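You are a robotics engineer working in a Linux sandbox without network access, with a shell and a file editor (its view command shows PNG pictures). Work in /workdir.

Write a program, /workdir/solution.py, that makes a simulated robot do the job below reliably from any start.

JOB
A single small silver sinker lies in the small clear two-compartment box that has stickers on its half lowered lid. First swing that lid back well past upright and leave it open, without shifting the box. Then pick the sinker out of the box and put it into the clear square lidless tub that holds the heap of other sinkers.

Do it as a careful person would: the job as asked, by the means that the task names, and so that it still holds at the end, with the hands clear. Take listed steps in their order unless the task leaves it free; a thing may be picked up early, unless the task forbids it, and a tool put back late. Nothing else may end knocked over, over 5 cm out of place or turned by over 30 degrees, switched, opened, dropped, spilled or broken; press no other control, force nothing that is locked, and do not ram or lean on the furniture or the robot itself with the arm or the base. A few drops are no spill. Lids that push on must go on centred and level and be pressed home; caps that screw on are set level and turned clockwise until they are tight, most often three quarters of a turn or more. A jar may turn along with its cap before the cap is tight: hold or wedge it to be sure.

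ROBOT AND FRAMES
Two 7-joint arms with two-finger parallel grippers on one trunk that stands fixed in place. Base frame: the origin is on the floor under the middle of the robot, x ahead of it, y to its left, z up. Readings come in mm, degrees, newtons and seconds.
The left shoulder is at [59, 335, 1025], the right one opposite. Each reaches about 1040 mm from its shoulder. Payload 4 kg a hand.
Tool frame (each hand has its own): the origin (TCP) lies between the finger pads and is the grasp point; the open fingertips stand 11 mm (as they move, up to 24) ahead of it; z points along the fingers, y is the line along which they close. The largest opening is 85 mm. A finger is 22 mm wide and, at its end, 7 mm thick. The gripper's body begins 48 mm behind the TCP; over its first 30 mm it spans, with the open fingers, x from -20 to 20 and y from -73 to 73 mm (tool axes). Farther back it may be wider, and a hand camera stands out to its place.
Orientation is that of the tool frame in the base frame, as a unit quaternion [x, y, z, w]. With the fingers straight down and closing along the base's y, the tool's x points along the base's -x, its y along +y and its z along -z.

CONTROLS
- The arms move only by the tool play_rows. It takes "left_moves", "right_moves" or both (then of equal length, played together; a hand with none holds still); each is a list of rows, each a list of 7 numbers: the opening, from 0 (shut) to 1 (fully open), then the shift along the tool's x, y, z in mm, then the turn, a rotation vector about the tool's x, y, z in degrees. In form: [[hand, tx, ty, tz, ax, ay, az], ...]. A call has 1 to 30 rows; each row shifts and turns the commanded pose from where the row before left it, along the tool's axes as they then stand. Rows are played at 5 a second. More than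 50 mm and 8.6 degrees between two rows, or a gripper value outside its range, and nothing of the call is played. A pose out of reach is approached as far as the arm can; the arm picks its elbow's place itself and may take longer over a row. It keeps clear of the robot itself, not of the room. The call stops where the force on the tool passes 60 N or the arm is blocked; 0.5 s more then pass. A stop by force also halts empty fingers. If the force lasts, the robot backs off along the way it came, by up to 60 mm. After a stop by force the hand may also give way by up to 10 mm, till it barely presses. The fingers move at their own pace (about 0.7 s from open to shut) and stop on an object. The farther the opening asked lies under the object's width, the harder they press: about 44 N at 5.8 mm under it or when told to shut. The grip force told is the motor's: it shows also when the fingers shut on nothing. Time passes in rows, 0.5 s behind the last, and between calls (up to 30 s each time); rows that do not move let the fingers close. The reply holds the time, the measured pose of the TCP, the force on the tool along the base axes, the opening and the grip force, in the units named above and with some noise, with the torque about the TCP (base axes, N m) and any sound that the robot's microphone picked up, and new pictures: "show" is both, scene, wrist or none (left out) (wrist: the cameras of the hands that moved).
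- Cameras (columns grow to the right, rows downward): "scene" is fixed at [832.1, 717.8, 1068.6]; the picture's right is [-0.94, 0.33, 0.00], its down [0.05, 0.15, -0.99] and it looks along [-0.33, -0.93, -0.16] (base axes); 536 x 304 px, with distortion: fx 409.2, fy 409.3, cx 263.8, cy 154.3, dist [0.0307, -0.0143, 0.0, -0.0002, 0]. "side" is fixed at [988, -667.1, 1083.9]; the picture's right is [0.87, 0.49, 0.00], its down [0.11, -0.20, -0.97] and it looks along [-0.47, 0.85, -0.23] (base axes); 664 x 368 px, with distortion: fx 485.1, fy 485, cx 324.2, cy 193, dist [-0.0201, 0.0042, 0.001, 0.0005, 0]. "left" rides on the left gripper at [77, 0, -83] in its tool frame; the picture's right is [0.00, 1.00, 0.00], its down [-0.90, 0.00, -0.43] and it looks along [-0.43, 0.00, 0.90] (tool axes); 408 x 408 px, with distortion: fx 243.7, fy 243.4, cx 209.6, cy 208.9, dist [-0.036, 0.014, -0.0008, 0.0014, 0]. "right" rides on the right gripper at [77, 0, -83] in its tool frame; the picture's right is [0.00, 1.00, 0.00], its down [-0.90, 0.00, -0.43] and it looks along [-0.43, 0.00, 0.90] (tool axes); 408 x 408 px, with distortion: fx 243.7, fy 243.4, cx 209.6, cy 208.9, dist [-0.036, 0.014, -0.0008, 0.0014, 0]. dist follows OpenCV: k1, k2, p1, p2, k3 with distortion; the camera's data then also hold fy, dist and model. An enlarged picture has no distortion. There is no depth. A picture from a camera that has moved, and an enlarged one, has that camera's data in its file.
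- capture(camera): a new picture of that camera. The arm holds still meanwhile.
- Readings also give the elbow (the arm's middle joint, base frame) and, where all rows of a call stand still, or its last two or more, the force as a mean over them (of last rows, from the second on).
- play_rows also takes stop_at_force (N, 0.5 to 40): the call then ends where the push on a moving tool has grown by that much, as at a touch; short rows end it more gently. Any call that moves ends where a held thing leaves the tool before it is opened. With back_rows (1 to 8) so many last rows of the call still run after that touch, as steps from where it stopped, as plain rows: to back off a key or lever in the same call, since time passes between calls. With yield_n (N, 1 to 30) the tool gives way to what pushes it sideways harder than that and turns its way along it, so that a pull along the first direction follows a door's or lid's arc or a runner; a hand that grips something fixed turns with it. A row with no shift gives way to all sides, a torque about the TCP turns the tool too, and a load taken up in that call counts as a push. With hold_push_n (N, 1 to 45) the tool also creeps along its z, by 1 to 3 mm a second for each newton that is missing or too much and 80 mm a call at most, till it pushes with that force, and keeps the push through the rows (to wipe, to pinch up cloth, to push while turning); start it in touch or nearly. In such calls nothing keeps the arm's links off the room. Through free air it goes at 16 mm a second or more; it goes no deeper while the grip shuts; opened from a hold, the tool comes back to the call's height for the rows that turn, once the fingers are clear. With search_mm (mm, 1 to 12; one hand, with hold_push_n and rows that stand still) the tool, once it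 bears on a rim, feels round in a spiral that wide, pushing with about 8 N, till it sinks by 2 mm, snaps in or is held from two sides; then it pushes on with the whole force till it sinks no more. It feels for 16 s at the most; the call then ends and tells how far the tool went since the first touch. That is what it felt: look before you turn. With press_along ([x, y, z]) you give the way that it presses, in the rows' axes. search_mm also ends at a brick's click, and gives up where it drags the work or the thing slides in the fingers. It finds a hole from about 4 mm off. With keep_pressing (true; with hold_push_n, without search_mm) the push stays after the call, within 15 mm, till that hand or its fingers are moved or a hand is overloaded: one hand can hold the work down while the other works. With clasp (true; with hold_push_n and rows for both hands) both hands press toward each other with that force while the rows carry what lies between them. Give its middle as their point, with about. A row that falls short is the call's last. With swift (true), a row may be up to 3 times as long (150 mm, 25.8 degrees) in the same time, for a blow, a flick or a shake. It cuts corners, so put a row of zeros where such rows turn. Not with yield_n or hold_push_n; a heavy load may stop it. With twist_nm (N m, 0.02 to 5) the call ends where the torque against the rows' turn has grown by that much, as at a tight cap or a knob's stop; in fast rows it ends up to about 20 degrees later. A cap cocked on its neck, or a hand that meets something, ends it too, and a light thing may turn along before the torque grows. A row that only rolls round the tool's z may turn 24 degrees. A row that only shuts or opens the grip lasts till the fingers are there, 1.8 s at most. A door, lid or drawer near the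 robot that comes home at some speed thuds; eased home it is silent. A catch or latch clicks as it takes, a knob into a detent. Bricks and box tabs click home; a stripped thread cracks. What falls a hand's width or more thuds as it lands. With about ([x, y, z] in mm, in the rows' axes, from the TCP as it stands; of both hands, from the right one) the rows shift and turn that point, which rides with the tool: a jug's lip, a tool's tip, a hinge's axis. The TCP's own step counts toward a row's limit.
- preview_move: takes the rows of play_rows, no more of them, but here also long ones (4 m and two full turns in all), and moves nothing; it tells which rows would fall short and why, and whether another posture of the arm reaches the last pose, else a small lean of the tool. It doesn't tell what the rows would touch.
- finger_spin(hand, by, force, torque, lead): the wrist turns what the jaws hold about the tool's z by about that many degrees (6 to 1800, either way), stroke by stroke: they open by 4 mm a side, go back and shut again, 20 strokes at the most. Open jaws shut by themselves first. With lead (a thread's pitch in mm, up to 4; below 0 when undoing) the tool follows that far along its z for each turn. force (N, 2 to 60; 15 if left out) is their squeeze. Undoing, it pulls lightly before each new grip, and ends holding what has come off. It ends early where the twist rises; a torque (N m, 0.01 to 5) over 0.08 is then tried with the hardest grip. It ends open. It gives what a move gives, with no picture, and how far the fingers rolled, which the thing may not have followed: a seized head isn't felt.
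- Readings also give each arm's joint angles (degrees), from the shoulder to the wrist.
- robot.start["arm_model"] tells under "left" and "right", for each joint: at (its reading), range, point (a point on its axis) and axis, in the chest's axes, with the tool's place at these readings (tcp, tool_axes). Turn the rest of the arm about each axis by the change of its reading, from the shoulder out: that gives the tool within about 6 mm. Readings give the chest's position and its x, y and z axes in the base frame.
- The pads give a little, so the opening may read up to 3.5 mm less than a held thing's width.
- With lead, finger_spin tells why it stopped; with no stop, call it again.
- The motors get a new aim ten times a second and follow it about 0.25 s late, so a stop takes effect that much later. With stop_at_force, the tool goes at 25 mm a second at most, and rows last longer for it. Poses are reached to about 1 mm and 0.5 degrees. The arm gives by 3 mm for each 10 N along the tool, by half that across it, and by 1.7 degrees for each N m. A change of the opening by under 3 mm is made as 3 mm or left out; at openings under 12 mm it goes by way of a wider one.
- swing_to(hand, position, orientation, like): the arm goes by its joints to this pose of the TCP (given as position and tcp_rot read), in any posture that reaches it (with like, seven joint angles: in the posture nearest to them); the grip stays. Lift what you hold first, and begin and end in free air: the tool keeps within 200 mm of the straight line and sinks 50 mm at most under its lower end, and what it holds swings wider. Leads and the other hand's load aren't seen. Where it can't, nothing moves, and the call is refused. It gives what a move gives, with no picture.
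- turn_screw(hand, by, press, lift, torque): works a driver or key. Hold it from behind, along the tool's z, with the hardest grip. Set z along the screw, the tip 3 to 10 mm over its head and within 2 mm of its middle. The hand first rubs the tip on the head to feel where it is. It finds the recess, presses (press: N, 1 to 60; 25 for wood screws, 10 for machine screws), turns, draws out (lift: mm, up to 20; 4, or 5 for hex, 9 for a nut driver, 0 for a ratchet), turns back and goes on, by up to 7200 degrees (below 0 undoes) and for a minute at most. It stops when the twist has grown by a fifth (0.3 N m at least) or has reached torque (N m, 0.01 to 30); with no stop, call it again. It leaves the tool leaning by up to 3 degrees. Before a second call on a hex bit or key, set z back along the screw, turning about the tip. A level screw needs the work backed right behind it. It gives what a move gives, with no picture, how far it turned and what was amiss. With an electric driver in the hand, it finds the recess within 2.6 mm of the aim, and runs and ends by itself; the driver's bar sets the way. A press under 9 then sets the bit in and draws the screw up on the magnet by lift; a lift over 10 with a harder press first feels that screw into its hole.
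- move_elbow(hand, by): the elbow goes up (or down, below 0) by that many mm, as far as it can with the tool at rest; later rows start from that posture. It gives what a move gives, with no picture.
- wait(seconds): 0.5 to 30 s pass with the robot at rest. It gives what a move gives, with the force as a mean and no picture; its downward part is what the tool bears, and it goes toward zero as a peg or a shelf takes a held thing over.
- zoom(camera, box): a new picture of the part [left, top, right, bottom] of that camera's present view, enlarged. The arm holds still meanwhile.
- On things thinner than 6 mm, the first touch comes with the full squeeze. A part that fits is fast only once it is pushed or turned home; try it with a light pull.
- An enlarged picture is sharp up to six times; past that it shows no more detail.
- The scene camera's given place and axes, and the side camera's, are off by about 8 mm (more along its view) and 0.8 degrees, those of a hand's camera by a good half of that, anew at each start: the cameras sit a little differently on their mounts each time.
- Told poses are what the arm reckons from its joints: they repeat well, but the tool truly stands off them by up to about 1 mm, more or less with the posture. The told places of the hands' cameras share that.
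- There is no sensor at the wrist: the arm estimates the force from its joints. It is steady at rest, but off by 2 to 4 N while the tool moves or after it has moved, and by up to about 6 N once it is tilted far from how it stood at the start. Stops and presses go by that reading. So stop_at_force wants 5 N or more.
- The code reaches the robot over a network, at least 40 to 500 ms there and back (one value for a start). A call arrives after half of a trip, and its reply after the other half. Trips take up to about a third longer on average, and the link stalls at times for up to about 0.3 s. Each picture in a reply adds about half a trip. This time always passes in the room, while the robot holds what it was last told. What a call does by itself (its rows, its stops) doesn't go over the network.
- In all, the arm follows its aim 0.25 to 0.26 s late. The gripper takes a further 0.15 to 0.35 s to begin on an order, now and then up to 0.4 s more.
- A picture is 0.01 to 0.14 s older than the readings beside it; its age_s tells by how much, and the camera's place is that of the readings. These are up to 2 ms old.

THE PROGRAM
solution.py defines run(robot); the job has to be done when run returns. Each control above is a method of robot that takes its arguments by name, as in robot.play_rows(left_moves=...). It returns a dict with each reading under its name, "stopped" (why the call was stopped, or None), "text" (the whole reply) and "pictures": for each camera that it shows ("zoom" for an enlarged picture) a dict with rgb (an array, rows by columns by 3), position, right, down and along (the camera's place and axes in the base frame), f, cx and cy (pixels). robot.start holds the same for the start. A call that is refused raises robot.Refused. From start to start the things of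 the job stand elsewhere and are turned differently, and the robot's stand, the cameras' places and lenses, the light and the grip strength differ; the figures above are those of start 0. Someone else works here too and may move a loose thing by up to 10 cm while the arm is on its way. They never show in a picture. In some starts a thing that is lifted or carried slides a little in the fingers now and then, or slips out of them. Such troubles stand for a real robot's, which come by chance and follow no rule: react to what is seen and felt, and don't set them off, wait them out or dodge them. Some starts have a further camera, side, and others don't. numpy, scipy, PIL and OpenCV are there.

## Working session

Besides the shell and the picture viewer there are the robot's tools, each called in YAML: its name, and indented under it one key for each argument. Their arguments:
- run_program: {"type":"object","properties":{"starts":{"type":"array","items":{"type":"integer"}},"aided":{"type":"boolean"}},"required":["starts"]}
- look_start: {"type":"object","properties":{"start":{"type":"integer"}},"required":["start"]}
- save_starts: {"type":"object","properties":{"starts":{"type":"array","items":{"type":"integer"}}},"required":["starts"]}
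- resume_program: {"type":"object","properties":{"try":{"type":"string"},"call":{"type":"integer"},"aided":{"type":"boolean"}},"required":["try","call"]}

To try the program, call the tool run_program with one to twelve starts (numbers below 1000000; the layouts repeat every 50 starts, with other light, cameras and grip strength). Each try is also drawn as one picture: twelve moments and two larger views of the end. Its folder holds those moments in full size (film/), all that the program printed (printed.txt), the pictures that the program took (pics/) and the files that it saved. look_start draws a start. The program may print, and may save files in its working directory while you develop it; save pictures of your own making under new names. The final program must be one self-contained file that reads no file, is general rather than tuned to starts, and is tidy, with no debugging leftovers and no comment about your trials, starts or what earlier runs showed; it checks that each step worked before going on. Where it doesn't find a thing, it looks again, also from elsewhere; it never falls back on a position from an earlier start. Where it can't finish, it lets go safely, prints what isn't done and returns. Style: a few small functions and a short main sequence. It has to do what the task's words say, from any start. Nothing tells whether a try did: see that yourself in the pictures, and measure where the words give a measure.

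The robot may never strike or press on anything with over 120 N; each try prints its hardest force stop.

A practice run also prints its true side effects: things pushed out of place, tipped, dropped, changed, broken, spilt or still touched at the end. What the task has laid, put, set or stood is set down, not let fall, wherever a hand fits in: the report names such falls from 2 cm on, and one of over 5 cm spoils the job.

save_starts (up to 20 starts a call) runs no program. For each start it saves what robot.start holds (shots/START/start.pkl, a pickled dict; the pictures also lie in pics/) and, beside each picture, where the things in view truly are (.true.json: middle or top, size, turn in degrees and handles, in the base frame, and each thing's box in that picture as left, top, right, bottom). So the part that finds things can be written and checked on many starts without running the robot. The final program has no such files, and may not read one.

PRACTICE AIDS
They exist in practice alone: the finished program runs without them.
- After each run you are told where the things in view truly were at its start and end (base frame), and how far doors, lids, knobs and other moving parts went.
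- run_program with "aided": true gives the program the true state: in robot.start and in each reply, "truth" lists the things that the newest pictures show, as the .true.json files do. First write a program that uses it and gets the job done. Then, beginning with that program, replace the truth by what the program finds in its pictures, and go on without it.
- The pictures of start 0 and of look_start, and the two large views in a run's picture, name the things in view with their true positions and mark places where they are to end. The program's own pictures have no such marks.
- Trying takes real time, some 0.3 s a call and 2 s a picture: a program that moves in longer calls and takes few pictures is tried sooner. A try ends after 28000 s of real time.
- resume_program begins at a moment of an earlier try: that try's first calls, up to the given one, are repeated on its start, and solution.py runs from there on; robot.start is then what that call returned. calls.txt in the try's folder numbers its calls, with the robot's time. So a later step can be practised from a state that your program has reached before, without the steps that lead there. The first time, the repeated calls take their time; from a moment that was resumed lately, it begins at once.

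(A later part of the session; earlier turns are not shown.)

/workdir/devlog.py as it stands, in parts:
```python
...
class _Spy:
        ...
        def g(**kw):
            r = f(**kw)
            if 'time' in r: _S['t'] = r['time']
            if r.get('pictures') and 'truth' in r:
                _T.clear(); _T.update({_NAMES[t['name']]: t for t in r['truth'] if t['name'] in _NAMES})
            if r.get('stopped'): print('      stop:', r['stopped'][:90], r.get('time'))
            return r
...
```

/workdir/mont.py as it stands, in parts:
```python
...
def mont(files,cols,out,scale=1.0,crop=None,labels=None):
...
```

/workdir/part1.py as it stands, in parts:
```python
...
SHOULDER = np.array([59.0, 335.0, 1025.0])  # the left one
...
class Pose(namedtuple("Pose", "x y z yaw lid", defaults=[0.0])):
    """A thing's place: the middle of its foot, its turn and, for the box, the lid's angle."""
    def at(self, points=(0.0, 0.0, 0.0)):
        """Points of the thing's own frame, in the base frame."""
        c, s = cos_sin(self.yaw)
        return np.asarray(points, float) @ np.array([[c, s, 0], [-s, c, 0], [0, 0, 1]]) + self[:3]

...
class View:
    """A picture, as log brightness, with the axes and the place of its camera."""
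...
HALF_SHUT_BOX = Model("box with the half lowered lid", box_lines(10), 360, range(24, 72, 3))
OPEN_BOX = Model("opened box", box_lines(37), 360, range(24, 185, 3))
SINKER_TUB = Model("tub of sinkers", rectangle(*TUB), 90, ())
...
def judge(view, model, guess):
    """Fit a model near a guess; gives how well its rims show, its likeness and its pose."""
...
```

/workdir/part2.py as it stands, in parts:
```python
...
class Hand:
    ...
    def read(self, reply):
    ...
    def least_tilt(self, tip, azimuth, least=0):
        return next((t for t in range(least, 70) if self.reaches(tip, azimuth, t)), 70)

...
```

```bash
cd /workdir && cat part2.py devlog.py mont.py
```

```text
# ---------------------------------------------------------------- the hands

def tool_axes(azimuth, tilt):
    """Fingers down and tilted toward the azimuth, the jaws level, the camera on the upper side."""
    return Rotation.from_euler("ZYX", [azimuth, -tilt, 180], degrees=True).as_matrix()


def tip_over(point, azimuth, tilt):
    """Where the middle of the fingertips is when their lowest edge is at this point."""
    return point + tool_axes(azimuth, tilt) @ [HALF_PAD, 0, 0]


class Hand:
    """One arm. Its poses are given as the middle of the fingertips, an azimuth and a tilt."""

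    def __init__(self, robot, name):
        self.robot, self.name, self.side = robot, name, 1 if name == "left" else -1
        self.shoulder = SHOULDER * [1, self.side, 1]
        self.opening, self.holding = FULL_GAP, False
        self.read(robot.start)
        self.wide = robot.start["pictures"][name]
        self.camera_axes = self.axes.T @ np.column_stack([self.wide[k] for k in ("right", "down", "along")])
        self.camera_place = self.axes.T @ (self.wide["position"] - self.tcp)

    def read(self, reply):
        self.axes = Rotation.from_quat(reply[self.name + "_tcp_rot"]).as_matrix()
        self.tcp = np.array(reply[self.name + "_position"], float)
        self.tip = self.tcp + TIP * self.axes[:, 2]
        self.edge = self.tip - HALF_PAD * self.axes[:, 0]
        self.gap = reply[self.name + "_finger_gap"]
        self.tilt = np.degrees(np.arctan2(self.axes[2, 0], -self.axes[2, 2]))
        middle = -40 * self.side  # of the azimuths that the wrist can roll through
        self.azimuth = (np.degrees(np.arctan2(self.axes[0, 1], -self.axes[1, 1])) - middle + 180) % 360 - 180 + middle
        if self.holding and self.gap < SINKER[1]:
            self.holding = False
            raise Slipped("the sinker slipped from the fingers")

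    def play(self, rows, **options):
        reply = self.robot.play_rows(**{self.name + "_moves": [[self.opening / FULL_GAP, *row] for row in rows]}, **options)
        self.read(reply)
        return reply["stopped"]

    def follow(self, poses, step=30.0, **options):
        """Pass through poses (x, y, z, azimuth, tilt) in straight lines; gives why it stopped, if it did."""
        rows, tcp, axes, last = [], self.tcp, self.axes, np.r_[self.tip, self.azimuth, self.tilt]
        for pose in poses:
            count = int(max(np.linalg.norm((pose - last)[:3]) / step, np.linalg.norm((pose - last)[3:]) / 7)) + 1
            for between in np.linspace(last, pose, count + 1)[1:]:
                turned = tool_axes(*between[3:])
                shifted = between[:3] - TIP * turned[:, 2]
                rows.append(np.r_[axes.T @ (shifted - tcp), Rotation.from_matrix(axes.T @ turned).as_rotvec(True)].tolist())
                tcp, axes = shifted, turned
            last = pose
        for first in range(0, len(rows), 30):
            stopped = self.play(rows[first:first + 30], **options)
            if stopped:
                return stopped
        return None

    def go(self, tip, azimuth=None, tilt=None, step=30.0):
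        """Move through free air."""
        pose = np.r_[tip, self.azimuth if azimuth is None else azimuth, self.tilt if tilt is None else tilt]
        stopped = self.follow([pose], step)
        if stopped and "held thing" in stopped:
            stopped = self.follow([pose], step)
        if stopped or np.linalg.norm(self.tip - tip) > 12:
            raise Failed(f"the {self.name} hand could not get to {np.round(tip)}")

    def feel_down(self, height):
        """Sink until the fingers touch something at about this height; gives whether they did."""
        pose = np.r_[self.tip - (self.edge[2] - height + 12) * UP, self.azimuth, self.tilt]
        for force in (5, 7, 9):  # a light touch can also be the force reading's own drift
            if not self.follow([pose], 1.5, stop_at_force=force):
                return False
            if self.edge[2] < height + 3:
                return self.edge[2] > height - 4
        return False

    def grip(self, opening):
        self.opening = opening
        self.play([[0.0] * 6] * 2)

    def reaches(self, tip, azimuth, tilt):
        return np.linalg.norm(tip - HAND * tool_axes(azimuth, tilt)[:, 2] - self.shoulder) < ARM

    def least_tilt(self, tip, azimuth, least=0):
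        return next((t for t in range(least, 70) if self.reaches(tip, azimuth, t)), 70)

    def bearing(self, point):
        return np.degrees(np.arctan2(*(point - self.shoulder)[1::-1]))

    def view(self, picture):
        return View(picture, self.axes @ self.camera_axes, self.tcp + self.axes @ self.camera_place)

    def look(self, point=None, half=0.0):
        """A new view; with a point, an enlarged one of that many mm round it."""
        self.read(self.robot.wait(seconds=0.5))
        if point is None:
            return self.view(self.robot.capture(camera=self.name)["pictures"][self.name])
        wide, size = self.view(self.wide), np.array(self.wide["rgb"].shape[1::-1])
        reach = int(np.clip(half / wide.pixel_size(point), size.min() / 10, size.min() / 2))
        middle = np.clip(wide.pixels(point), reach, size - reach).astype(int)
        box = np.r_[middle - reach, middle + reach].tolist()
        return self.view(self.robot.zoom(camera=self.name, box=box)["pictures"]["zoom"])

    def face(self, point, distance, azimuth=None, tilt=25):
        """Bring the camera to that distance from the point, which then shows clear of the fingers."""
        azimuth = self.bearing(point) if azimuth is None else azimuth
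        offset = self.camera_place + distance * self.camera_axes @ unit(np.array([0, -0.2, 1])) - [0, 0, TIP]
        while tilt < 60 and not self.reaches(point - tool_axes(azimuth, tilt) @ offset, azimuth, tilt):
            tilt += 2
        self.go(point - tool_axes(azimuth, tilt) @ offset, azimuth, tilt)

    def calibrate(self, view):
        """Correct the camera's place on the hand from a view of the fingers; gives whether that worked."""
        place, sharpness = true_mount(View(view.picture, self.camera_axes, self.camera_place), self.gap)
        if sharpness > 0.45:
            self.camera_place = place
        return sharpness > 0.45

    def rise(self, height):
        if self.edge[2] < height:
            tip = self.tip + (height - self.edge[2]) * UP
            self.go(tip, tilt=max(self.tilt, self.least_tilt(tip, self.azimuth)), step=10)

    def park(self):
        self.go(self.shoulder + [420, 0, 0], 0, 25)


# ---------------------------------------------------------------- looking for things

def survey(hands):
    """Calibrate both cameras and get a first sight of the box and the tub."""
    best = {model.name: (0.0, None) for model in (HALF_SHUT_BOX, SINKER_TUB)}
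    calibrated = set()
    for x, y in ((540, 180), (640, 150), (450, 150), (560, 400)):
        for hand in hands:
            hand.go([x, hand.side * y, TABLE + 270], 0, 35)
            view = hand.look()
            if hand not in calibrated and hand.calibrate(view):
                calibrated.add(hand)
            for model in (HALF_SHUT_BOX, SINKER_TUB):
                match = sight(hand.view(view.picture), model, TABLE)
                best[model.name] = max(best[model.name], match, key=lambda m: m[0])
        if len(calibrated) == len(hands) and all(quality > SURE for quality, _ in best.values()):
            break
    if len(calibrated) < len(hands):
        raise Failed("a hand camera does not show its fingers")
    for name, (quality, _) in best.items():
        if quality < MAYBE:
            raise Failed(f"the {name} was not found")
    return [pose for _, pose in best.values()]


def find(hand, model, last):
    """Measure a thing from close by where it was last seen; if it isn't there, look round for it."""
    for dx, dy, distance in ((0, 0, CLOSE), (0, 0, 380), (-120, 0, 380), (0, 150, 380), (0, -150, 380), (120, 0, 380)):
        pose = last._replace(x=last.x + dx, y=last.y + dy)
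        for _ in range(3):
            hand.face(pose.at(BOX[2] * UP), distance)
            looked_at, (quality, pose) = pose, sight(hand.look(), model, last.z)
            if quality < MAYBE:
                break
            if quality > SURE and distance == CLOSE and np.linalg.norm(pose.at() - looked_at.at()) < 25:
                return pose
            distance = CLOSE
    raise Failed(f"the {model.name} was not found again")


def still_there(hand, model, pose):
    """The thing's pose as the hand sees it now, or None if it isn't where it was."""
    _, like, now = judge(hand.look(), model, pose)
    return now if like > ALIKE and np.linalg.norm(now.at() - pose.at()) < 8 else None


def sinker_near(hand, point, half):
    """The sinker within half mm of a point on a surface, or None."""
    spots = sinker_spots(hand.look(point, half + 16), point, half)
    return spots[0][1] if spots else None


# ---------------------------------------------------------------- the lid

def hold_box(hand, box):
    """Press the box down by its front rim, from the side; gives its pose."""
    hand.grip(0)
    for _ in range(4):
        box = find(hand, HALF_SHUT_BOX, box)
        azimuth, spot = box.yaw - hand.side * 60, box.at([-BOX[0], hand.side * 35, BOX[2]])
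        hand.go(tip_over(spot + 70 * UP, azimuth, 45) - 30 * tool_axes(azimuth, 45)[:, 2], azimuth, 45)
        seen = still_there(hand, HALF_SHUT_BOX, box)
        if seen:
            spot = seen.at([-BOX[0], hand.side * 35, BOX[2]])
            hand.go(tip_over(spot + 12 * UP, azimuth, 45), azimuth, 45)
            if still_there(hand, HALF_SHUT_BOX, seen) and hand.feel_down(spot[2]):
                seen = seen._replace(z=hand.edge[2] - BOX[2])
                hand.go(hand.tip - 4 * UP)
                return seen
        hand.rise(box.z + 130)
    raise Failed("the box could not be held down")


def swing_lid(hand, box):
    """Put the shut fingertips under the lid, beside its clasp, and lead it back; gives the box's pose."""
    azimuth, tilt = box.yaw - hand.side * 20, 45
    corners = np.array([(x, y, 0) for x in (-HALF_PAD, HALF_PAD) for y in (-7, 7)]) @ tool_axes(azimuth, tilt).T

    def under(angle, radius, lift):
        spot, outside = (box.at(on_lid(angle, radius, hand.side * 30, h)) for h in (lift, lift + 1))
        return np.r_[spot - (corners @ (outside - spot)).max() * (outside - spot), azimuth, tilt]

    hand.grip(0)
    viewpoint = box.at([-110, hand.side * 70, 160])
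    hand.go(viewpoint, azimuth, tilt)
    for _ in range(3):
        start = under(box.lid, LID + 30, -12)
        hand.go(start[:3], azimuth, tilt)
        arc = [under(box.lid, 74, -12)] + [under(a, 74, 4) for a in np.arange(box.lid, OPEN + 1, 4)]
        hand.follow(arc, stop_at_force=15)
        hand.go(hand.tip + 60 * unit(UP - hand.axes[:, 2]))
        hand.go(viewpoint, azimuth, 35)
        box = still_there(hand, OPEN_BOX, box) or box
        if box.lid > OPEN - 25:
            return box
    raise Failed("the lid could not be swung back")


def open_lid(holder, opener, box):
    opener.park()
    box = hold_box(holder, box)
    box = swing_lid(opener, box)
    holder.rise(box.z + 90)
    opener.park()
    return box


# ---------------------------------------------------------------- the sinker's way

def wall_points(box, tub):
    """Points all over the walls, the divider and the lid that the fingers must keep off."""
    def fence(pose, lines):
        tops = np.concatenate([np.linspace(a, b, 42) for a, b in lines])
        return pose.at(np.concatenate([tops * [1, 1, k] for k in np.linspace(0.15, 1, 7)]))

    divider = [(-BOX[0], DIVIDER, BOX[2]), (BOX[0], DIVIDER, BOX[2])]
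    lid = [on_lid(box.lid, r, y) for r in np.linspace(0, LID, 16) for y in np.linspace(-BOX[1], BOX[1], 22)]
    return np.concatenate([fence(box, rectangle(*BOX, 0) + [divider]), fence(tub, rectangle(*TUB, 0)), box.at(lid)])


Grasp = namedtuple("Grasp", "azimuth tilt opening offset")


def plan_grasp(hand, sinker, walls):
    """The hand's pose that tilts least and keeps off the walls; offset leads from sinker to fingertips."""
    options = []
    for azimuth in range(-90, 91, 10):
        tilt = hand.least_tilt(sinker.at(50 * UP), azimuth)
        axes, (c, s) = tool_axes(azimuth, tilt), cos_sin(tilt)
        skew = cos_sin(sinker.yaw - azimuth)
        opening = 2 * np.hypot(SINKER[0] * skew[1], SINKER[1] * skew[0]) + 10
        lead = np.clip((2.8 * c - 1.8) / max(s, 0.01), 1.5, 9)  # keeps the sinker within the tilted pads
        for aside in (0, -2.5, 2.5):
            offset = tip_over(np.r_[-lead * np.array(cos_sin(azimuth)), 0], azimuth, tilt) + aside * axes[:, 1]
            x, y, z = ((walls - sinker.at() - offset) @ axes).T
            knuckle = np.maximum(-z - 36, 0)
            room = np.max([np.abs(x) - HALF_PAD - np.minimum(knuckle, 9),
                           np.abs(y) - opening / 2 - FINGER - 2 * knuckle, z], 0).min() - 1.5
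            cost = tilt + 6 * max(0, 4 - room) + 8 * abs(skew[1]) + abs(aside) + 0.01 * abs(azimuth + hand.side * 40)
            options.append((cost, room, Grasp(azimuth, tilt, opening, offset)))
    _, room, grasp = min(options, key=lambda option: option[0])
    if room < -3 or grasp.tilt > 45:
        raise Failed("there is no room to grip the sinker where it lies")
    return grasp


def pick(hand, sinker, walls):
    """One try to grip the sinker and lift it; gives whether it is in the fingers."""
    grasp = plan_grasp(hand, sinker, walls)
    clear = sinker.z + TUB[2] + 8
    hand.grip(grasp.opening)
    hand.go(sinker.at(45 * UP) + grasp.offset, grasp.azimuth, grasp.tilt)
    seen = sinker_near(hand, sinker.at(), 12)
    if not seen or np.linalg.norm(seen.at() - sinker.at()) > 6:
        return False
    hand.go(seen.at(45 * UP) + grasp.offset, grasp.azimuth, grasp.tilt)
    hand.go(seen.at(11 * UP) + grasp.offset, grasp.azimuth, grasp.tilt, step=8)
    if hand.feel_down(seen.z):
        seen = seen._replace(z=hand.edge[2])
        hand.go(hand.tip + 1.2 * UP)
        seen = sinker_near(hand, seen.at(), 5)
        for _ in range(3 if seen else 0):
            target = seen.at(0.8 * UP) + grasp.offset
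            if np.all(np.abs(target - hand.tip) < [0.9, 0.9, 0.45]):
                break
            hand.go(target)
        if seen:
            hand.grip(0)
            hand.holding = 5 < hand.gap < 2 * SINKER[0] + 2
            if not hand.holding:
                hand.grip(grasp.opening)
    hand.rise(clear)
    return hand.holding


def deliver(hand, tub):
    """Carry the sinker low to the tub's middle and set it down on the heap."""
    for _ in range(4):
        azimuth = hand.bearing(tub.at())
        over = tub.at((TUB[2] + 9) * UP)
        tilt = hand.least_tilt(over + 20 * UP, azimuth, 20)
        hand.go(tip_over(over, azimuth, tilt), azimuth, tilt, step=15)
        seen = still_there(hand, SINKER_TUB, tub)
        if seen:
            heap = seen.at((FLOOR + 2 * SINKER[1] + 2) * UP)
            hand.follow([np.r_[tip_over(heap, azimuth, tilt), azimuth, tilt]], 5, stop_at_force=9)
            if hand.edge[2] < heap[2] + 6 and still_there(hand, SINKER_TUB, seen):
                hand.holding = False
                hand.grip(20)
                hand.rise(over[2] + 30)
                return
            hand.rise(over[2])
        tub = find(hand, SINKER_TUB, tub)
    raise Failed("the sinker could not be set down in the tub")


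def move_sinker(hand, box, tub):
    for _ in range(6):
        tub = find(hand, SINKER_TUB, tub)
        box = find(hand, OPEN_BOX, box)
        sinker = sinker_near(hand, box.at(FLOOR * UP), BOX[1])
        try:
            if sinker and pick(hand, sinker, wall_points(box, tub)):
                return deliver(hand, tub)
        except Slipped as why:
            print(why, hand.tip)
            hand.look()
            hand.face(np.r_[hand.tip[:2], box.z], CLOSE)
            hand.look()
            hand.look(np.r_[hand.tip[:2], box.z], 110)
    raise Failed("the sinker could not be picked up")


def run(robot):
    hands = Hand(robot, "left"), Hand(robot, "right")
    try:
        box, tub = survey(hands)
        picker, opener = sorted(hands, key=lambda hand: max(
            np.linalg.norm(thing.at() - hand.shoulder) for thing in (box, tub)))
        box = open_lid(picker, opener, box)
        move_sinker(picker, box, tub)
        print("Done")
    except (Failed, robot.Refused) as why:
        print("Not done:", why)
    for hand in hands:
        hand.rise(TABLE + 130)
        hand.park()


# ======== development logging
import pickle as _pk
np.set_printoptions(suppress=True, precision=1, linewidth=200)
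_LOG = []; _T = {}; _S = {}
_NAMES = {'labelled sorting box lid': 'lid', 'labelled sorting box': 'box', 'spare sinker': 'sinker', 'sinker tub': 'tub'}
class _Spy:
    def __init__(s, robot): s._r = robot; s.start = robot.start; s.Refused = robot.Refused
    def __getattr__(s, k):
        f = getattr(s._r, k)
        def g(**kw):
            r = f(**kw)
            if 'time' in r: _S['t'] = r['time']
            if r.get('pictures') and 'truth' in r:
                _T.clear(); _T.update({_NAMES[t['name']]: t for t in r['truth'] if t['name'] in _NAMES})
            if r.get('stopped'): print('      stop:', r['stopped'][:90], r.get('time'))
            return r
        return g
def _tr():
    return ' '.join('%s%s/%s' % (k, [int(x) for x in t['centre']], t.get('now', t.get('yaw'))) for k, t in _T.items())
def _fmt(o):
    if isinstance(o, Grasp): return 'Grasp(%d,%d,%.1f,%s)' % o
    if isinstance(o, Pose): return str(np.array(o))
    if isinstance(o, (tuple, list)): return '(' + ', '.join(map(_fmt, o)) + ')'
    if isinstance(o, (float, np.floating)): return '%.2f' % o
    return str(o)
import sys as _sys
_look = Hand.look
def _look2(self, *a):
    v = _look(self, *a)
    fr = _sys._getframe(1); tag = fr.f_code.co_name + '<' + fr.f_back.f_code.co_name + '<' + fr.f_back.f_back.f_code.co_name
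    tag = '<'.join(x for x in tag.split('<') if x != '_w')
    _LOG.append(dict(tag=tag, side=self.name, pic=v.picture, axes=self.axes, tcp=self.tcp, cam_axes=self.camera_axes, cam_place=self.camera_place, gap=self.gap, truth=dict(_T), args=a))
    print('  #%d %s %s t=%s edge %s az %.0f tilt %.0f gap %.1f | %s' % (len(_LOG) - 1, self.name[0], tag, _S.get('t'), self.edge, self.azimuth, self.tilt, self.gap, _tr()))
    return v
Hand.look = _look2
def _wrap(name, show=lambda a, r: _fmt(r), cond=lambda: True, owner=None):
    f = getattr(owner, name) if owner else globals()[name]
    def _w(*a, **k):
        r = f(*a, **k)
        if _sys._getframe(1).f_code.co_name != 'sight': print('     ', name, show(a, r))
        return r
    if owner: setattr(owner, name, _w)
    else: globals()[name] = _w
_wrap('sight', lambda a, r: a[1].name[:6] + ' ' + _fmt(r)); _wrap('judge'); _wrap('true_mount'); _wrap('plan_grasp')
_wrap('sinker_spots', lambda a, r: _fmt(r[:3])); _wrap('pick'); _wrap('feel_down', lambda a, r: '%s expected %.1f at %s' % (r, a[1], a[0].edge), owner=Hand)
_wrap('grip', lambda a, r: 'to %.1f gap %.1f edge %s' % (a[1], a[0].gap, a[0].edge), owner=Hand)
_run = run
def run(robot):
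    try: _run(_Spy(robot))
    finally: _pk.dump(_LOG, open('log.pkl', 'wb'))
    print(' ' * 3000)
import cv2,sys,numpy as np
def mont(files,cols,out,scale=1.0,crop=None,labels=None):
    ims=[]
    for k,f in enumerate(files):
        im=cv2.imread(f) if isinstance(f,str) else f
        if crop: im=im[crop[1]:crop[3],crop[0]:crop[2]]
        im=cv2.resize(im,None,fx=scale,fy=scale,interpolation=cv2.INTER_CUBIC if scale>1 else cv2.INTER_AREA)
        if labels: cv2.putText(im,str(labels[k]),(4,16),cv2.FONT_HERSHEY_SIMPLEX,0.55,(0,255,255),1,cv2.LINE_AA)
        ims.append(im)
    h=max(i.shape[0] for i in ims);w=max(i.shape[1] for i in ims)
    rows=(len(ims)+cols-1)//cols
    M=np.zeros((h*rows,w*cols,3),np.uint8)
    for k,i in enumerate(ims):
        M[(k//cols)*h:(k//cols)*h+i.shape[0],(k%cols)*w:(k%cols)*w+i.shape[1]]=i
    cv2.imwrite(out,M)
```

```bash
cd /workdir && ls runs runs/007_start34 && cut -c1-260 runs/007_start34/printed.txt | grep -v '^\s*$' | head -150
```

```text
runs:
003_start1
004_start34
005_start3
005_start34
006_start1
007_start1
007_start34

runs/007_start34:
calls.txt
film
film.png
log.pkl
pics
printed.txt
solution.py
  #0 l survey<run<run t=7.6 edge [ 530.9  180.4 1024.6] az 0 tilt 35 gap 85.0 | lid[817, 120, 826]/44.9 sinker[800, 87, 767]/-90.0 tub[771, -287, 778]/72.0
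      true_mount ([ 81.6   0.8 -85.4], 0.76)
      sight box wi (0.70, [797.6 122.7 759.8   0.3  45. ])
      sight tub of (0.13, [771.  122.3 755.2   0.3   0. ])
  #1 r survey<run<run t=17.9 edge [ 531.5 -180.4 1024.1] az 0 tilt 35 gap 85.0 | lid[817, 120, 826]/44.9 sinker[800, 87, 767]/-90.0 tub[771, -287, 778]/72.0
      true_mount ([ 74.9   3.2 -90.7], 0.69)
      sight box wi (0.35, [804.  121.1 754.3  -0.2  45. ])
      sight tub of (0.50, [ 770.5 -288.1  761.    71.9    0. ])
      grip to 0.0 gap 0.0 edge [ 531.5 -180.4 1024.2]
  #2 r find<hold_box<open_lid t=28.6 edge [733.4  85.6 885.8] az 31 tilt 25 gap 0.0 | lid[817, 120, 826]/44.9 sinker[800, 87, 767]/-90.0 tub[771, -287, 778]/72.0 box[799, 120, 775]/-90.0
      sight box wi (0.51, [799.9 119.4 760.9  -0.3  45. ])
  #3 r still_there<hold_box<open_lid t=32.4 edge [745.3  66.4 881.9] az 60 tilt 45 gap 0.0 | lid[817, 120, 826]/44.9 sinker[800, 87, 767]/-90.0 tub[771, -287, 778]/72.0 box[799, 120, 775]/-90.0
      judge (0.63, 0.64, [800.6 119.  761.1   0.1  45. ])
  #4 r still_there<hold_box<open_lid t=35.1 edge [756.4  84.5 803.2] az 60 tilt 45 gap 0.0 | lid[817, 120, 826]/44.9 sinker[800, 87, 767]/-90.0 tub[771, -287, 778]/72.0 box[799, 120, 775]/-90.0
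      judge (0.73, 0.61, [800.7 119.6 760.7   1.2  45. ])
      stop: stopped in row 14 (right hand): the force on the tool changed by as much as was asked; the 38.9
      feel_down True expected 791.1 at [756.6  85.  790. ]
      grip to 0.0 gap 0.0 edge [ 469.1  334.9 1019.9]
  #5 l still_there<swing_lid<open_lid t=60.4 edge [682.  191.9 914.3] az -20 tilt 35 gap 0.0 | lid[891, 120, 804]/156.2 sinker[801, 87, 767]/-90.0 tub[771, -287, 778]/72.0 box[800, 120, 775]/-90.0
      judge (0.81, 0.74, [800.3 122.1 759.8   0.4 159. ])
  #6 r find<move_sinker<run t=69.8 edge [ 697.1 -289.8  887. ] az 4 tilt 25 gap 0.0 | lid[890, 119, 804]/156.2 sinker[800, 87, 767]/-90.0 tub[771, -287, 778]/72.0
      sight tub of (0.61, [ 770.6 -287.1  761.7   71.8    0. ])
  #7 r find<move_sinker<run t=74.8 edge [735.6  85.1 885.5] az 32 tilt 25 gap 0.0 | lid[890, 119, 804]/156.2 sinker[800, 87, 767]/-90.0 tub[771, -287, 778]/72.0 box[800, 119, 775]/-90.0
      sight opened (0.70, [800.5 119.2 761.1  -0.  159. ])
  #8 r sinker_near<move_sinker<run t=77.2 edge [735.6  85.1 885.5] az 32 tilt 25 gap 0.0 | lid[890, 119, 804]/156.2 sinker[800, 87, 767]/-90.0 tub[771, -287, 778]/72.0 box[800, 119, 775]/-90.0
      sinker_spots ((0.61, [738.5  83.7 764.1 130.    0. ], -0.39, 0.83), (0.56, [854.5 170.7 764.1 120.    0. ], -0.18, 0.63), (0.56, [799.5  86.7 764.1  90.    0. ], -0.32, 0.78))
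      plan_grasp Grasp(0,18,21.6,[7.7 0.  3.4])
      grip to 21.6 gap 21.8 edge [735.6  85.1 885.5]
  #9 r sinker_near<pick t=81.7 edge [735.9  83.8 809.2] az -0 tilt 18 gap 21.8 | lid[890, 119, 804]/156.2 sinker[800, 87, 767]/-90.0 tub[771, -287, 778]/72.0 box[800, 119, 775]/-90.0
      sinker_spots ()
      pick False
  #10 r find<move_sinker<run t=86.3 edge [ 695.8 -288.9  887.5] az 4 tilt 25 gap 21.8 | lid[890, 119, 804]/156.2 sinker[800, 87, 767]/-90.0 tub[771, -287, 778]/72.0
      sight tub of (0.57, [ 770.7 -287.   761.6   71.8    0. ])
  #11 r find<move_sinker<run t=91.2 edge [735.3  83.1 886.1] az 32 tilt 25 gap 21.8 | lid[890, 119, 804]/156.2 sinker[800, 87, 767]/-90.0 tub[771, -287, 778]/72.0 box[800, 119, 775]/-90.0
      sight opened (0.68, [800.5 119.1 761.1  -0.1 162. ])
  #12 r sinker_near<move_sinker<run t=93.6 edge [735.3  83.1 886. ] az 32 tilt 25 gap 21.8 | lid[890, 119, 804]/156.2 sinker[800, 87, 767]/-90.0 tub[771, -287, 778]/72.0 box[800, 119, 775]/-90.0
      sinker_spots ((0.58, [799.5  86.1 764.1  90.    0. ], -0.29, 0.79), (0.57, [854.  170.6 764.1 120.    0. ], -0.23, 0.61), (0.55, [853.5  68.6 764.1  70.    0. ], -0.29, 0.61))
      plan_grasp Grasp(0,29,24.0,[8.1 0.  5.3])
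      grip to 24.0 gap 25.0 edge [735.3  83.1 886. ]
  #13 r sinker_near<pick t=98.4 edge [798.1  84.9 809.2] az 0 tilt 29 gap 25.0 | lid[890, 119, 804]/156.2 sinker[800, 87, 767]/-90.0 tub[771, -287, 778]/72.0 box[800, 119, 775]/-90.0
      sinker_spots ((0.55, [800.   86.6 764.1  90.    0. ], -0.57, 0.79))
      stop: stopped in row 13 (right hand): the force on the tool changed by as much as was asked; the 104.3
      feel_down True expected 764.1 at [798.3  86.4 763.3]
  #14 r sinker_near<pick t=106.3 edge [798.2  85.6 764.5] az 0 tilt 29 gap 25.0 | lid[890, 119, 804]/156.2 sinker[800, 86, 767]/-90.0 tub[771, -287, 778]/72.0 box[799, 119, 775]/-90.0
      sinker_spots ((0.64, [800.   86.6 763.3  90.    0. ], -0.87, 0.33))
      grip to 0.0 gap 14.4 edge [798.5  86.8 763.8]
      pick True
  #15 r still_there<deliver<move_sinker t=117.7 edge [ 771.6 -286.5  806.7] az 4 tilt 20 gap 14.4 | lid[890, 119, 804]/156.2 sinker[773, -287, 809]/-85.0 tub[771, -287, 778]/72.0
      judge (0.48, 0.47, [ 771.3 -287.   761.2   71.6    0. ])
  #16 r find<deliver<move_sinker t=120.6 edge [ 696.3 -287.6  886.9] az 4 tilt 25 gap 14.4 | lid[890, 119, 804]/156.2 sinker[698, -288, 890]/-86.0 tub[771, -287, 778]/72.0
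      sight tub of (0.54, [ 771.  -287.1  761.5   71.7    0. ])
  #17 r still_there<deliver<move_sinker t=124.4 edge [ 771.9 -287.6  808.5] az 4 tilt 20 gap 14.4 | lid[890, 119, 804]/156.2 sinker[774, -288, 811]/-86.0 tub[771, -287, 778]/72.0
      judge (0.38, 0.47, [ 771.5 -287.   761.4   72.1    0. ])
  #18 r find<deliver<move_sinker t=127.3 edge [ 696.  -289.1  886.9] az 4 tilt 25 gap 14.4 | lid[890, 119, 804]/156.2 sinker[698, -289, 889]/-86.0 tub[771, -287, 778]/72.0
      sight tub of (0.55, [ 770.9 -287.1  761.6   71.6    0. ])
  #19 r still_there<deliver<move_sinker t=131.2 edge [ 771.8 -287.   807.5] az 4 tilt 20 gap 14.4 | lid[890, 119, 804]/156.2 sinker[773, -287, 810]/-86.0 tub[771, -287, 778]/72.0
      judge (0.38, 0.46, [ 771.7 -287.   761.    71.6    0. ])
  #20 r find<deliver<move_sinker t=134.3 edge [ 696.1 -289.9  886.9] az 4 tilt 25 gap 14.4 | lid[890, 119, 804]/156.2 sinker[698, -290, 890]/-86.0 tub[771, -287, 778]/72.0
      sight tub of (0.54, [ 770.7 -287.4  761.6   71.7    0. ])
  #21 r still_there<deliver<move_sinker t=138.1 edge [ 770.3 -286.6  807.8] az 4 tilt 20 gap 14.4 | lid[890, 119, 804]/156.2 sinker[772, -287, 810]/-85.0 tub[771, -287, 778]/72.0
      judge (0.49, 0.47, [ 771.3 -287.1  761.1   71.8    0. ])
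  #22 r find<deliver<move_sinker t=141.6 edge [ 696.8 -288.5  886.9] az 4 tilt 25 gap 14.4 | lid[890, 119, 804]/156.2 sinker[698, -289, 889]/-86.0 tub[771, -287, 778]/72.0
      sight tub of (0.53, [ 770.7 -287.3  761.4   71.7    0. ])
Not done: the sinker could not be set down in the tub
```

```bash
cd /workdir && cut -c1-230 runs/007_start1/printed.txt | grep -v '^\s*$' | head -70; cat > vlog.py <<'EOF'
import pickle,sys,cv2,numpy as np
from mont import mont
def load(run): return pickle.load(open(f'runs/{run}/log.pkl','rb'))
if __name__=='__main__':
    L=load(sys.argv[1]); idx=[int(x) for x in sys.argv[2].split(',')] if len(sys.argv)>2 and sys.argv[2]!='all' else range(len(L))
    cols=int(sys.argv[3]) if len(sys.argv)>3 else 4
    sz=int(sys.argv[4]) if len(sys.argv)>4 else 408
    ims=[cv2.resize(np.ascontiguousarray(L[i]['pic']['rgb'][...,::-1]),(sz,sz),interpolation=cv2.INTER_AREA) for i in idx]
    mont(ims,cols,'v/a.png',1.0,labels=['%d %s'%(i,L[i]['tag'][:28]) for i in idx])
EOF
python vlog.py 007_start34 2,3,4,5,6,7,8,12,13,14,15,16
```

```text
  #0 l survey<run<run t=7.6 edge [ 530.8  180.5 1023.7] az 0 tilt 35 gap 85.2 | lid[717, 120, 826]/44.9 sinker[700, 87, 767]/-90.0 tub[679, -234, 778]/12.0
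      true_mount ([ 77.8  -0.3 -87.2], 0.79)
      sight box wi (0.74, [700.7 120.6 760.   -0.7  45. ])
      sight tub of (0.17, [715.8 121.6 758.3  -0.    0. ])
  #1 r survey<run<run t=18.2 edge [ 530.7 -179.7 1023.8] az 0 tilt 35 gap 85.2 | lid[717, 120, 826]/44.9 sinker[700, 87, 767]/-90.0 tub[679, -234, 778]/12.0
      true_mount ([ 77.6  -5.1 -83.5], 0.73)
      sight box wi (0.27, [698.4 119.6 757.4  -0.   45. ])
      sight tub of (0.69, [ 676.6 -234.   762.5   11.6    0. ])
      grip to 0.0 gap 0.0 edge [ 530.7 -179.8 1023.8]
  #2 r find<hold_box<open_lid t=29.4 edge [640.6  69.8 890.7] az 35 tilt 25 gap 0.0 | lid[717, 120, 826]/44.9 sinker[700, 87, 767]/-90.0 tub[679, -234, 778]/12.0 box[699, 120, 775]/-90.0
      sight box wi (0.53, [699.5 119.  760.8   0.1  45. ])
  #3 r still_there<hold_box<open_lid t=33.8 edge [644.6  65.1 882.3] az 60 tilt 45 gap 0.0 | lid[717, 120, 826]/44.9 sinker[700, 87, 767]/-90.0 tub[679, -234, 778]/12.0 box[699, 120, 775]/-90.0
      judge (0.67, 0.73, [698.8 118.7 760.    0.5  45. ])
  #4 r still_there<hold_box<open_lid t=36.8 edge [655.2  83.9 801.1] az 60 tilt 45 gap 0.0 | lid[717, 120, 826]/44.9 sinker[700, 87, 767]/-90.0 tub[679, -234, 778]/12.0 box[699, 120, 775]/-90.0
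      judge (0.82, 0.65, [699.  118.6 760.2  -0.1  45. ])
      stop: stopped in row 13 (right hand): the force on the tool changed by as much as was asked; the 40.3
      feel_down True expected 790.0 at [655.7  84.2 789.5]
      grip to 0.0 gap 0.0 edge [ 469.   335.  1020.6]
  #5 l still_there<swing_lid<open_lid t=62.1 edge [580.2 189.9 912.5] az -20 tilt 35 gap 0.0 | lid[790, 120, 803]/156.9 sinker[701, 87, 767]/-90.0 tub[679, -234, 778]/12.0 box[700, 120, 775]/-90.0
      judge (0.81, 0.75, [699.6 120.  760.8  -0.9 159. ])
  #6 r find<move_sinker<run t=71.3 edge [ 600.1 -251.6  892.7] az 9 tilt 25 gap 0.0 | lid[789, 119, 803]/156.9 sinker[699, 87, 767]/-90.0 tub[679, -234, 778]/12.0
      sight tub of (0.63, [ 677.7 -234.4  761.6   11.7    0. ])
  #7 r find<move_sinker<run t=76.0 edge [637.2  69.7 890.1] az 35 tilt 25 gap 0.0 | lid[789, 119, 803]/156.9 sinker[699, 87, 767]/-90.0 tub[679, -234, 778]/12.0 box[699, 119, 775]/-90.0
      sight opened (0.76, [698.7 118.1 761.    0.1 162. ])
  #8 r sinker_near<move_sinker<run t=78.5 edge [637.2  69.7 890. ] az 35 tilt 25 gap 0.0 | lid[789, 119, 803]/156.9 sinker[699, 87, 767]/-90.0 tub[679, -234, 778]/12.0 box[699, 119, 775]/-90.0
      sinker_spots ((0.62, [697.7  85.6 764.   90.    0. ], -0.35, 0.87), (0.58, [751.7 166.6 764.  110.    0. ], -0.24, 0.60), (0.58, [752.2  69.1 764.   60.    0. ], -0.45, 0.63))
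      plan_grasp Grasp(70,12,18.1,[2.1 5.9 2.3])
      grip to 18.1 gap 18.0 edge [637.2  69.7 890. ]
  #9 r sinker_near<pick t=84.3 edge [696.5  80.6 809.4] az 70 tilt 12 gap 18.0 | lid[789, 119, 803]/156.9 sinker[699, 87, 767]/-90.0 tub[679, -234, 778]/12.0 box[699, 119, 775]/-90.0
      sinker_spots ((0.53, [699.2  85.6 764.   90.    0. ], -0.52, 0.90))
      stop: stopped in row 13 (right hand): the force on the tool changed by as much as was asked; the 90.5
      feel_down True expected 764.0 at [699.   81.5 763. ]
  #10 r sinker_near<pick t=92.7 edge [698.7  81.1 764.2] az 70 tilt 12 gap 18.0 | lid[790, 119, 803]/157.0 sinker[700, 87, 767]/-90.0 tub[679, -234, 778]/12.0 box[699, 119, 775]/-90.0
      sinker_spots ((0.55, [699.2  86.6 763.   90.    0. ], -1.24, 0.65))
      grip to 0.0 gap 7.2 edge [698.7  82.1 763.1]
      pick True
  #11 r still_there<deliver<move_sinker t=105.9 edge [ 677.1 -234.2  808.7] az 9 tilt 20 gap 7.2 | lid[787, 119, 803]/157.2 sinker[683, -233, 813]/-171.0 tub[679, -234, 778]/12.0
      judge (0.56, 0.44, [ 677.6 -234.8  762.    11.7    0. ])
  #12 r find<deliver<move_sinker t=109.6 edge [ 600.3 -250.6  892.6] az 9 tilt 25 gap 7.2 | lid[787, 119, 803]/157.2 sinker[605, -250, 897]/-171.0 tub[679, -234, 778]/12.0
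      sight tub of (0.62, [ 677.6 -234.4  761.3   11.7    0. ])
  #13 r still_there<deliver<move_sinker t=114.4 edge [ 678.2 -235.   808.8] az 9 tilt 20 gap 7.2 | lid[787, 119, 803]/157.2 sinker[684, -234, 813]/-171.0 tub[679, -234, 778]/12.0
      judge (0.58, 0.42, [ 677.8 -234.8  762.1   12.1    0. ])
  #14 r find<deliver<move_sinker t=117.5 edge [ 599.3 -251.4  892. ] az 9 tilt 25 gap 7.2 | lid[787, 119, 803]/157.2 sinker[604, -250, 897]/-171.0 tub[679, -234, 778]/12.0
      sight tub of (0.63, [ 677.8 -234.2  761.4   11.7    0. ])
  #15 r still_there<deliver<move_sinker t=121.5 edge [ 677.9 -234.9  807.7] az 9 tilt 20 gap 7.2 | lid[787, 119, 803]/157.2 sinker[683, -234, 812]/-171.0 tub[679, -234, 778]/12.0
      judge (0.46, 0.44, [ 677.5 -234.8  762.6   12.     0. ])
  #16 r find<deliver<move_sinker t=124.5 edge [ 600.1 -251.3  892.3] az 9 tilt 25 gap 7.2 | lid[787, 119, 803]/157.2 sinker[606, -250, 897]/-171.0 tub[679, -234, 778]/12.0
      sight tub of (0.63, [ 677.5 -234.3  761.3   11.8    0. ])
  #17 r still_there<deliver<move_sinker t=128.6 edge [ 678.1 -234.6  808.1] az 9 tilt 20 gap 7.2 | lid[787, 119, 803]/157.2 sinker[684, -234, 812]/-171.0 tub[679, -234, 778]/12.0
      judge (0.55, 0.43, [ 677.7 -234.4  762.2   12.     0. ])
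  #18 r find<deliver<move_sinker t=131.7 edge [ 600.2 -251.5  892.6] az 9 tilt 25 gap 7.2 | lid[787, 119, 803]/157.2 sinker[605, -251, 897]/-171.0 tub[679, -234, 778]/12.0
      sight tub of (0.63, [ 677.7 -234.2  761.5   11.7    0. ])
Not done: the sinker could not be set down in the tub
```

View /workdir/v/a.png

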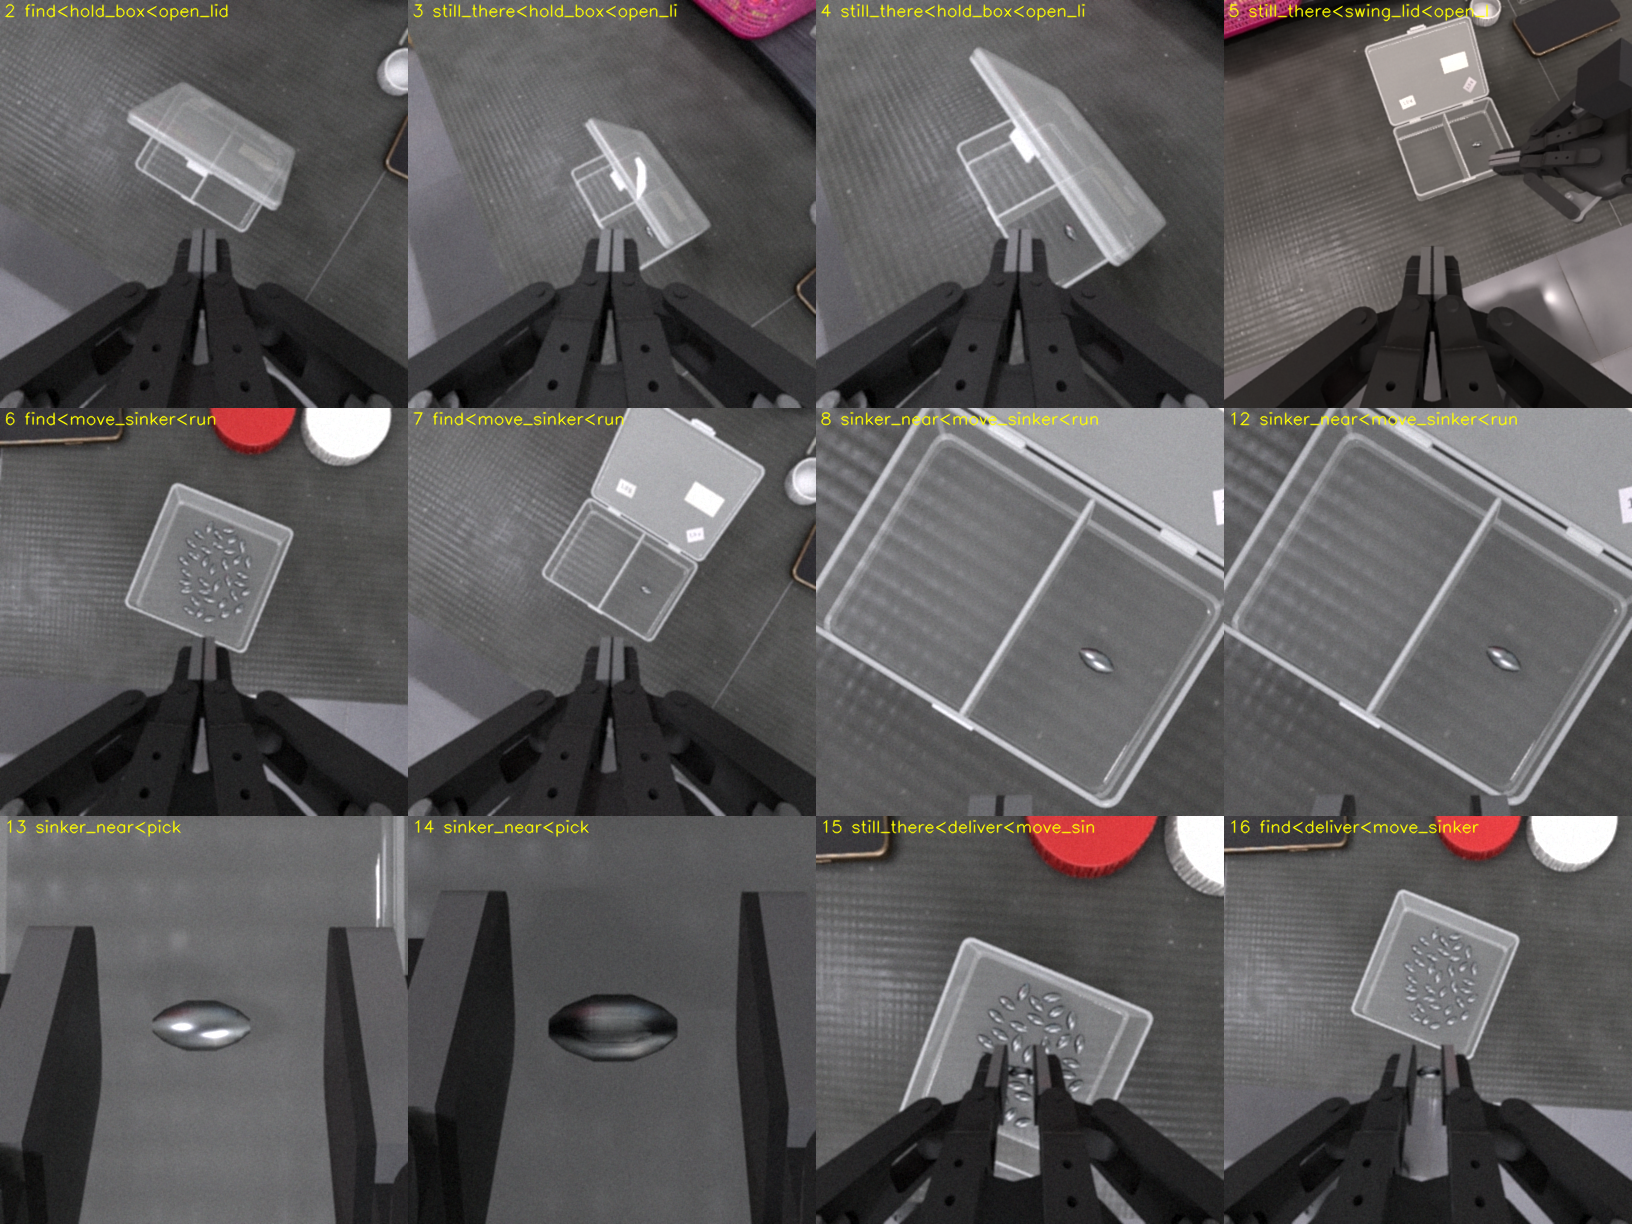

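```bash
cd /workdir && cat > t_still.py <<'EOF'
import sys,pickle,numpy as np
exec(open('part1.py').read()); exec(open('part2.py').read())
from vlog import load
np.set_printoptions(suppress=True,precision=2,linewidth=200)
def view(e): return View(e['pic'], e['axes']@e['cam_axes'], e['tcp']+e['axes']@e['cam_place'])
rng=np.random.default_rng(0)
for run in sys.argv[1:]:
  for i,e in enumerate(load(run)):
    if not e['tag'].startswith('still_there'): continue
    T=e['truth']; v=view(e)
    if 'deliver' in e['tag']: m=SINKER_TUB; p=Pose(*T['tub']['centre'][:2],760.5,T['tub']['yaw'])
    else:
        m=HALF_SHUT_BOX if 'hold' in e['tag'] else OPEN_BOX; p=Pose(*T['box']['centre'][:2],760.5,T['box']['yaw']+90)
    r,l,q=judge(v,m,p); F=[]
    for k in range(25):
        d=rng.uniform(12,100);a=rng.uniform(0,7); g=p._replace(x=p.x+d*np.cos(a),y=p.y+d*np.sin(a),yaw=p.yaw+rng.choice([0,rng.normal()*10]))
        r2,l2,q2=judge(v,m,g)
        if np.linalg.norm(q2.at()-g.at())<8 and np.linalg.norm(q2.at()-p.at())>5: F.append((r2,l2,r2*l2))
    print(run,i,e['tag'][:24],'true %.2f %.2f %.2f'%(r,l,r*l),'false max',np.max(F,0) if F else None)
EOF
python t_still.py 007_start34 007_start1
python - <<'EOF'
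exec(open('/workdir/part1.py').read()); exec(open('/workdir/part2.py').read())
class H(Hand):
    def __init__(s,side): s.side=side; s.shoulder=SHOULDER*[1,side,1]
for side in (-1,1):
  h=H(side)
  for x,y in ((700,-13),(700,87),(800,-13),(800,87),(880,150)):
    print(side,x,y,[(az,h.least_tilt(np.array([x,y,813.]),az)) for az in range(-90,91,15)])
EOF
```

```text
007_start34 3 still_there<hold_box<ope true 0.63 0.64 0.41 false max [0.42 0.29 0.08]
007_start34 4 still_there<hold_box<ope true 0.71 0.68 0.48 false max [0.32 0.27 0.06]
007_start34 5 still_there<swing_lid<op true 0.81 0.74 0.60 false max [0.23 0.26 0.05]
007_start34 15 still_there<deliver<move true 0.48 0.47 0.22 false max [0.23 0.26 0.06]
007_start34 17 still_there<deliver<move true 0.37 0.47 0.18 false max [0.14 0.08 0.01]
007_start34 19 still_there<deliver<move true 0.38 0.46 0.18 false max [0.17 0.19 0.03]
007_start34 21 still_there<deliver<move true 0.49 0.47 0.23 false max [0.13 0.16 0.02]
007_start1 3 still_there<hold_box<ope true 0.67 0.73 0.49 false max [0.23 0.31 0.05]
007_start1 4 still_there<hold_box<ope true 0.82 0.65 0.53 false max [0.13 0.23 0.02]
007_start1 5 still_there<swing_lid<op true 0.82 0.74 0.60 false max [0.26 0.25 0.07]
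007_start1 11 still_there<deliver<move true 0.57 0.44 0.25 false max [0.24 0.23 0.04]
007_start1 13 still_there<deliver<move true 0.58 0.42 0.24 false max [0.21 0.22 0.05]
007_start1 15 still_there<deliver<move true 0.46 0.44 0.20 false max [0.29 0.28 0.08]
007_start1 17 still_there<deliver<move true 0.55 0.43 0.23 false max [0.22 0.23 0.05]
-1 700 -13 [(-90, 70), (-75, 70), (-60, 70), (-45, 2), (-30, 2), (-15, 1), (0, 1), (15, 1), (30, 1), (45, 1), (60, 1), (75, 1), (90, 2)]
-1 700 87 [(-90, 70), (-75, 70), (-60, 70), (-45, 70), (-30, 24), (-15, 15), (0, 12), (15, 10), (30, 10), (45, 10), (60, 11), (75, 13), (90, 18)]
-1 800 -13 [(-90, 70), (-75, 70), (-60, 70), (-45, 70), (-30, 31), (-15, 22), (0, 18), (15, 17), (30, 17), (45, 18), (60, 21), (75, 29), (90, 70)]
-1 800 87 [(-90, 70), (-75, 70), (-60, 70), (-45, 70), (-30, 70), (-15, 38), (0, 29), (15, 25), (30, 24), (45, 25), (60, 29), (75, 39), (90, 70)]
-1 880 150 [(-90, 70), (-75, 70), (-60, 70), (-45, 70), (-30, 70), (-15, 70), (0, 59), (15, 47), (30, 44), (45, 46), (60, 57), (75, 70), (90, 70)]
1 700 -13 [(-90, 6), (-75, 4), (-60, 4), (-45, 3), (-30, 3), (-15, 3), (0, 4), (15, 4), (30, 6), (45, 11), (60, 70), (75, 70), (90, 70)]
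1 700 87 [(-90, 0), (-75, 0), (-60, 0), (-45, 0), (-30, 0), (-15, 0), (0, 0), (15, 0), (30, 0), (45, 0), (60, 0), (75, 0), (90, 0)]
1 800 -13 [(-90, 70), (-75, 31), (-60, 23), (-45, 20), (-30, 18), (-15, 19), (0, 21), (15, 25), (30, 38), (45, 70), (60, 70), (75, 70), (90, 70)]
1 800 87 [(-90, 70), (-75, 23), (-60, 16), (-45, 13), (-30, 12), (-15, 12), (0, 13), (15, 15), (30, 19), (45, 32), (60, 70), (75, 70), (90, 70)]
1 880 150 [(-90, 70), (-75, 70), (-60, 37), (-45, 27), (-30, 24), (-15, 22), (0, 23), (15, 26), (30, 33), (45, 70), (60, 70), (75, 70), (90, 70)]
```

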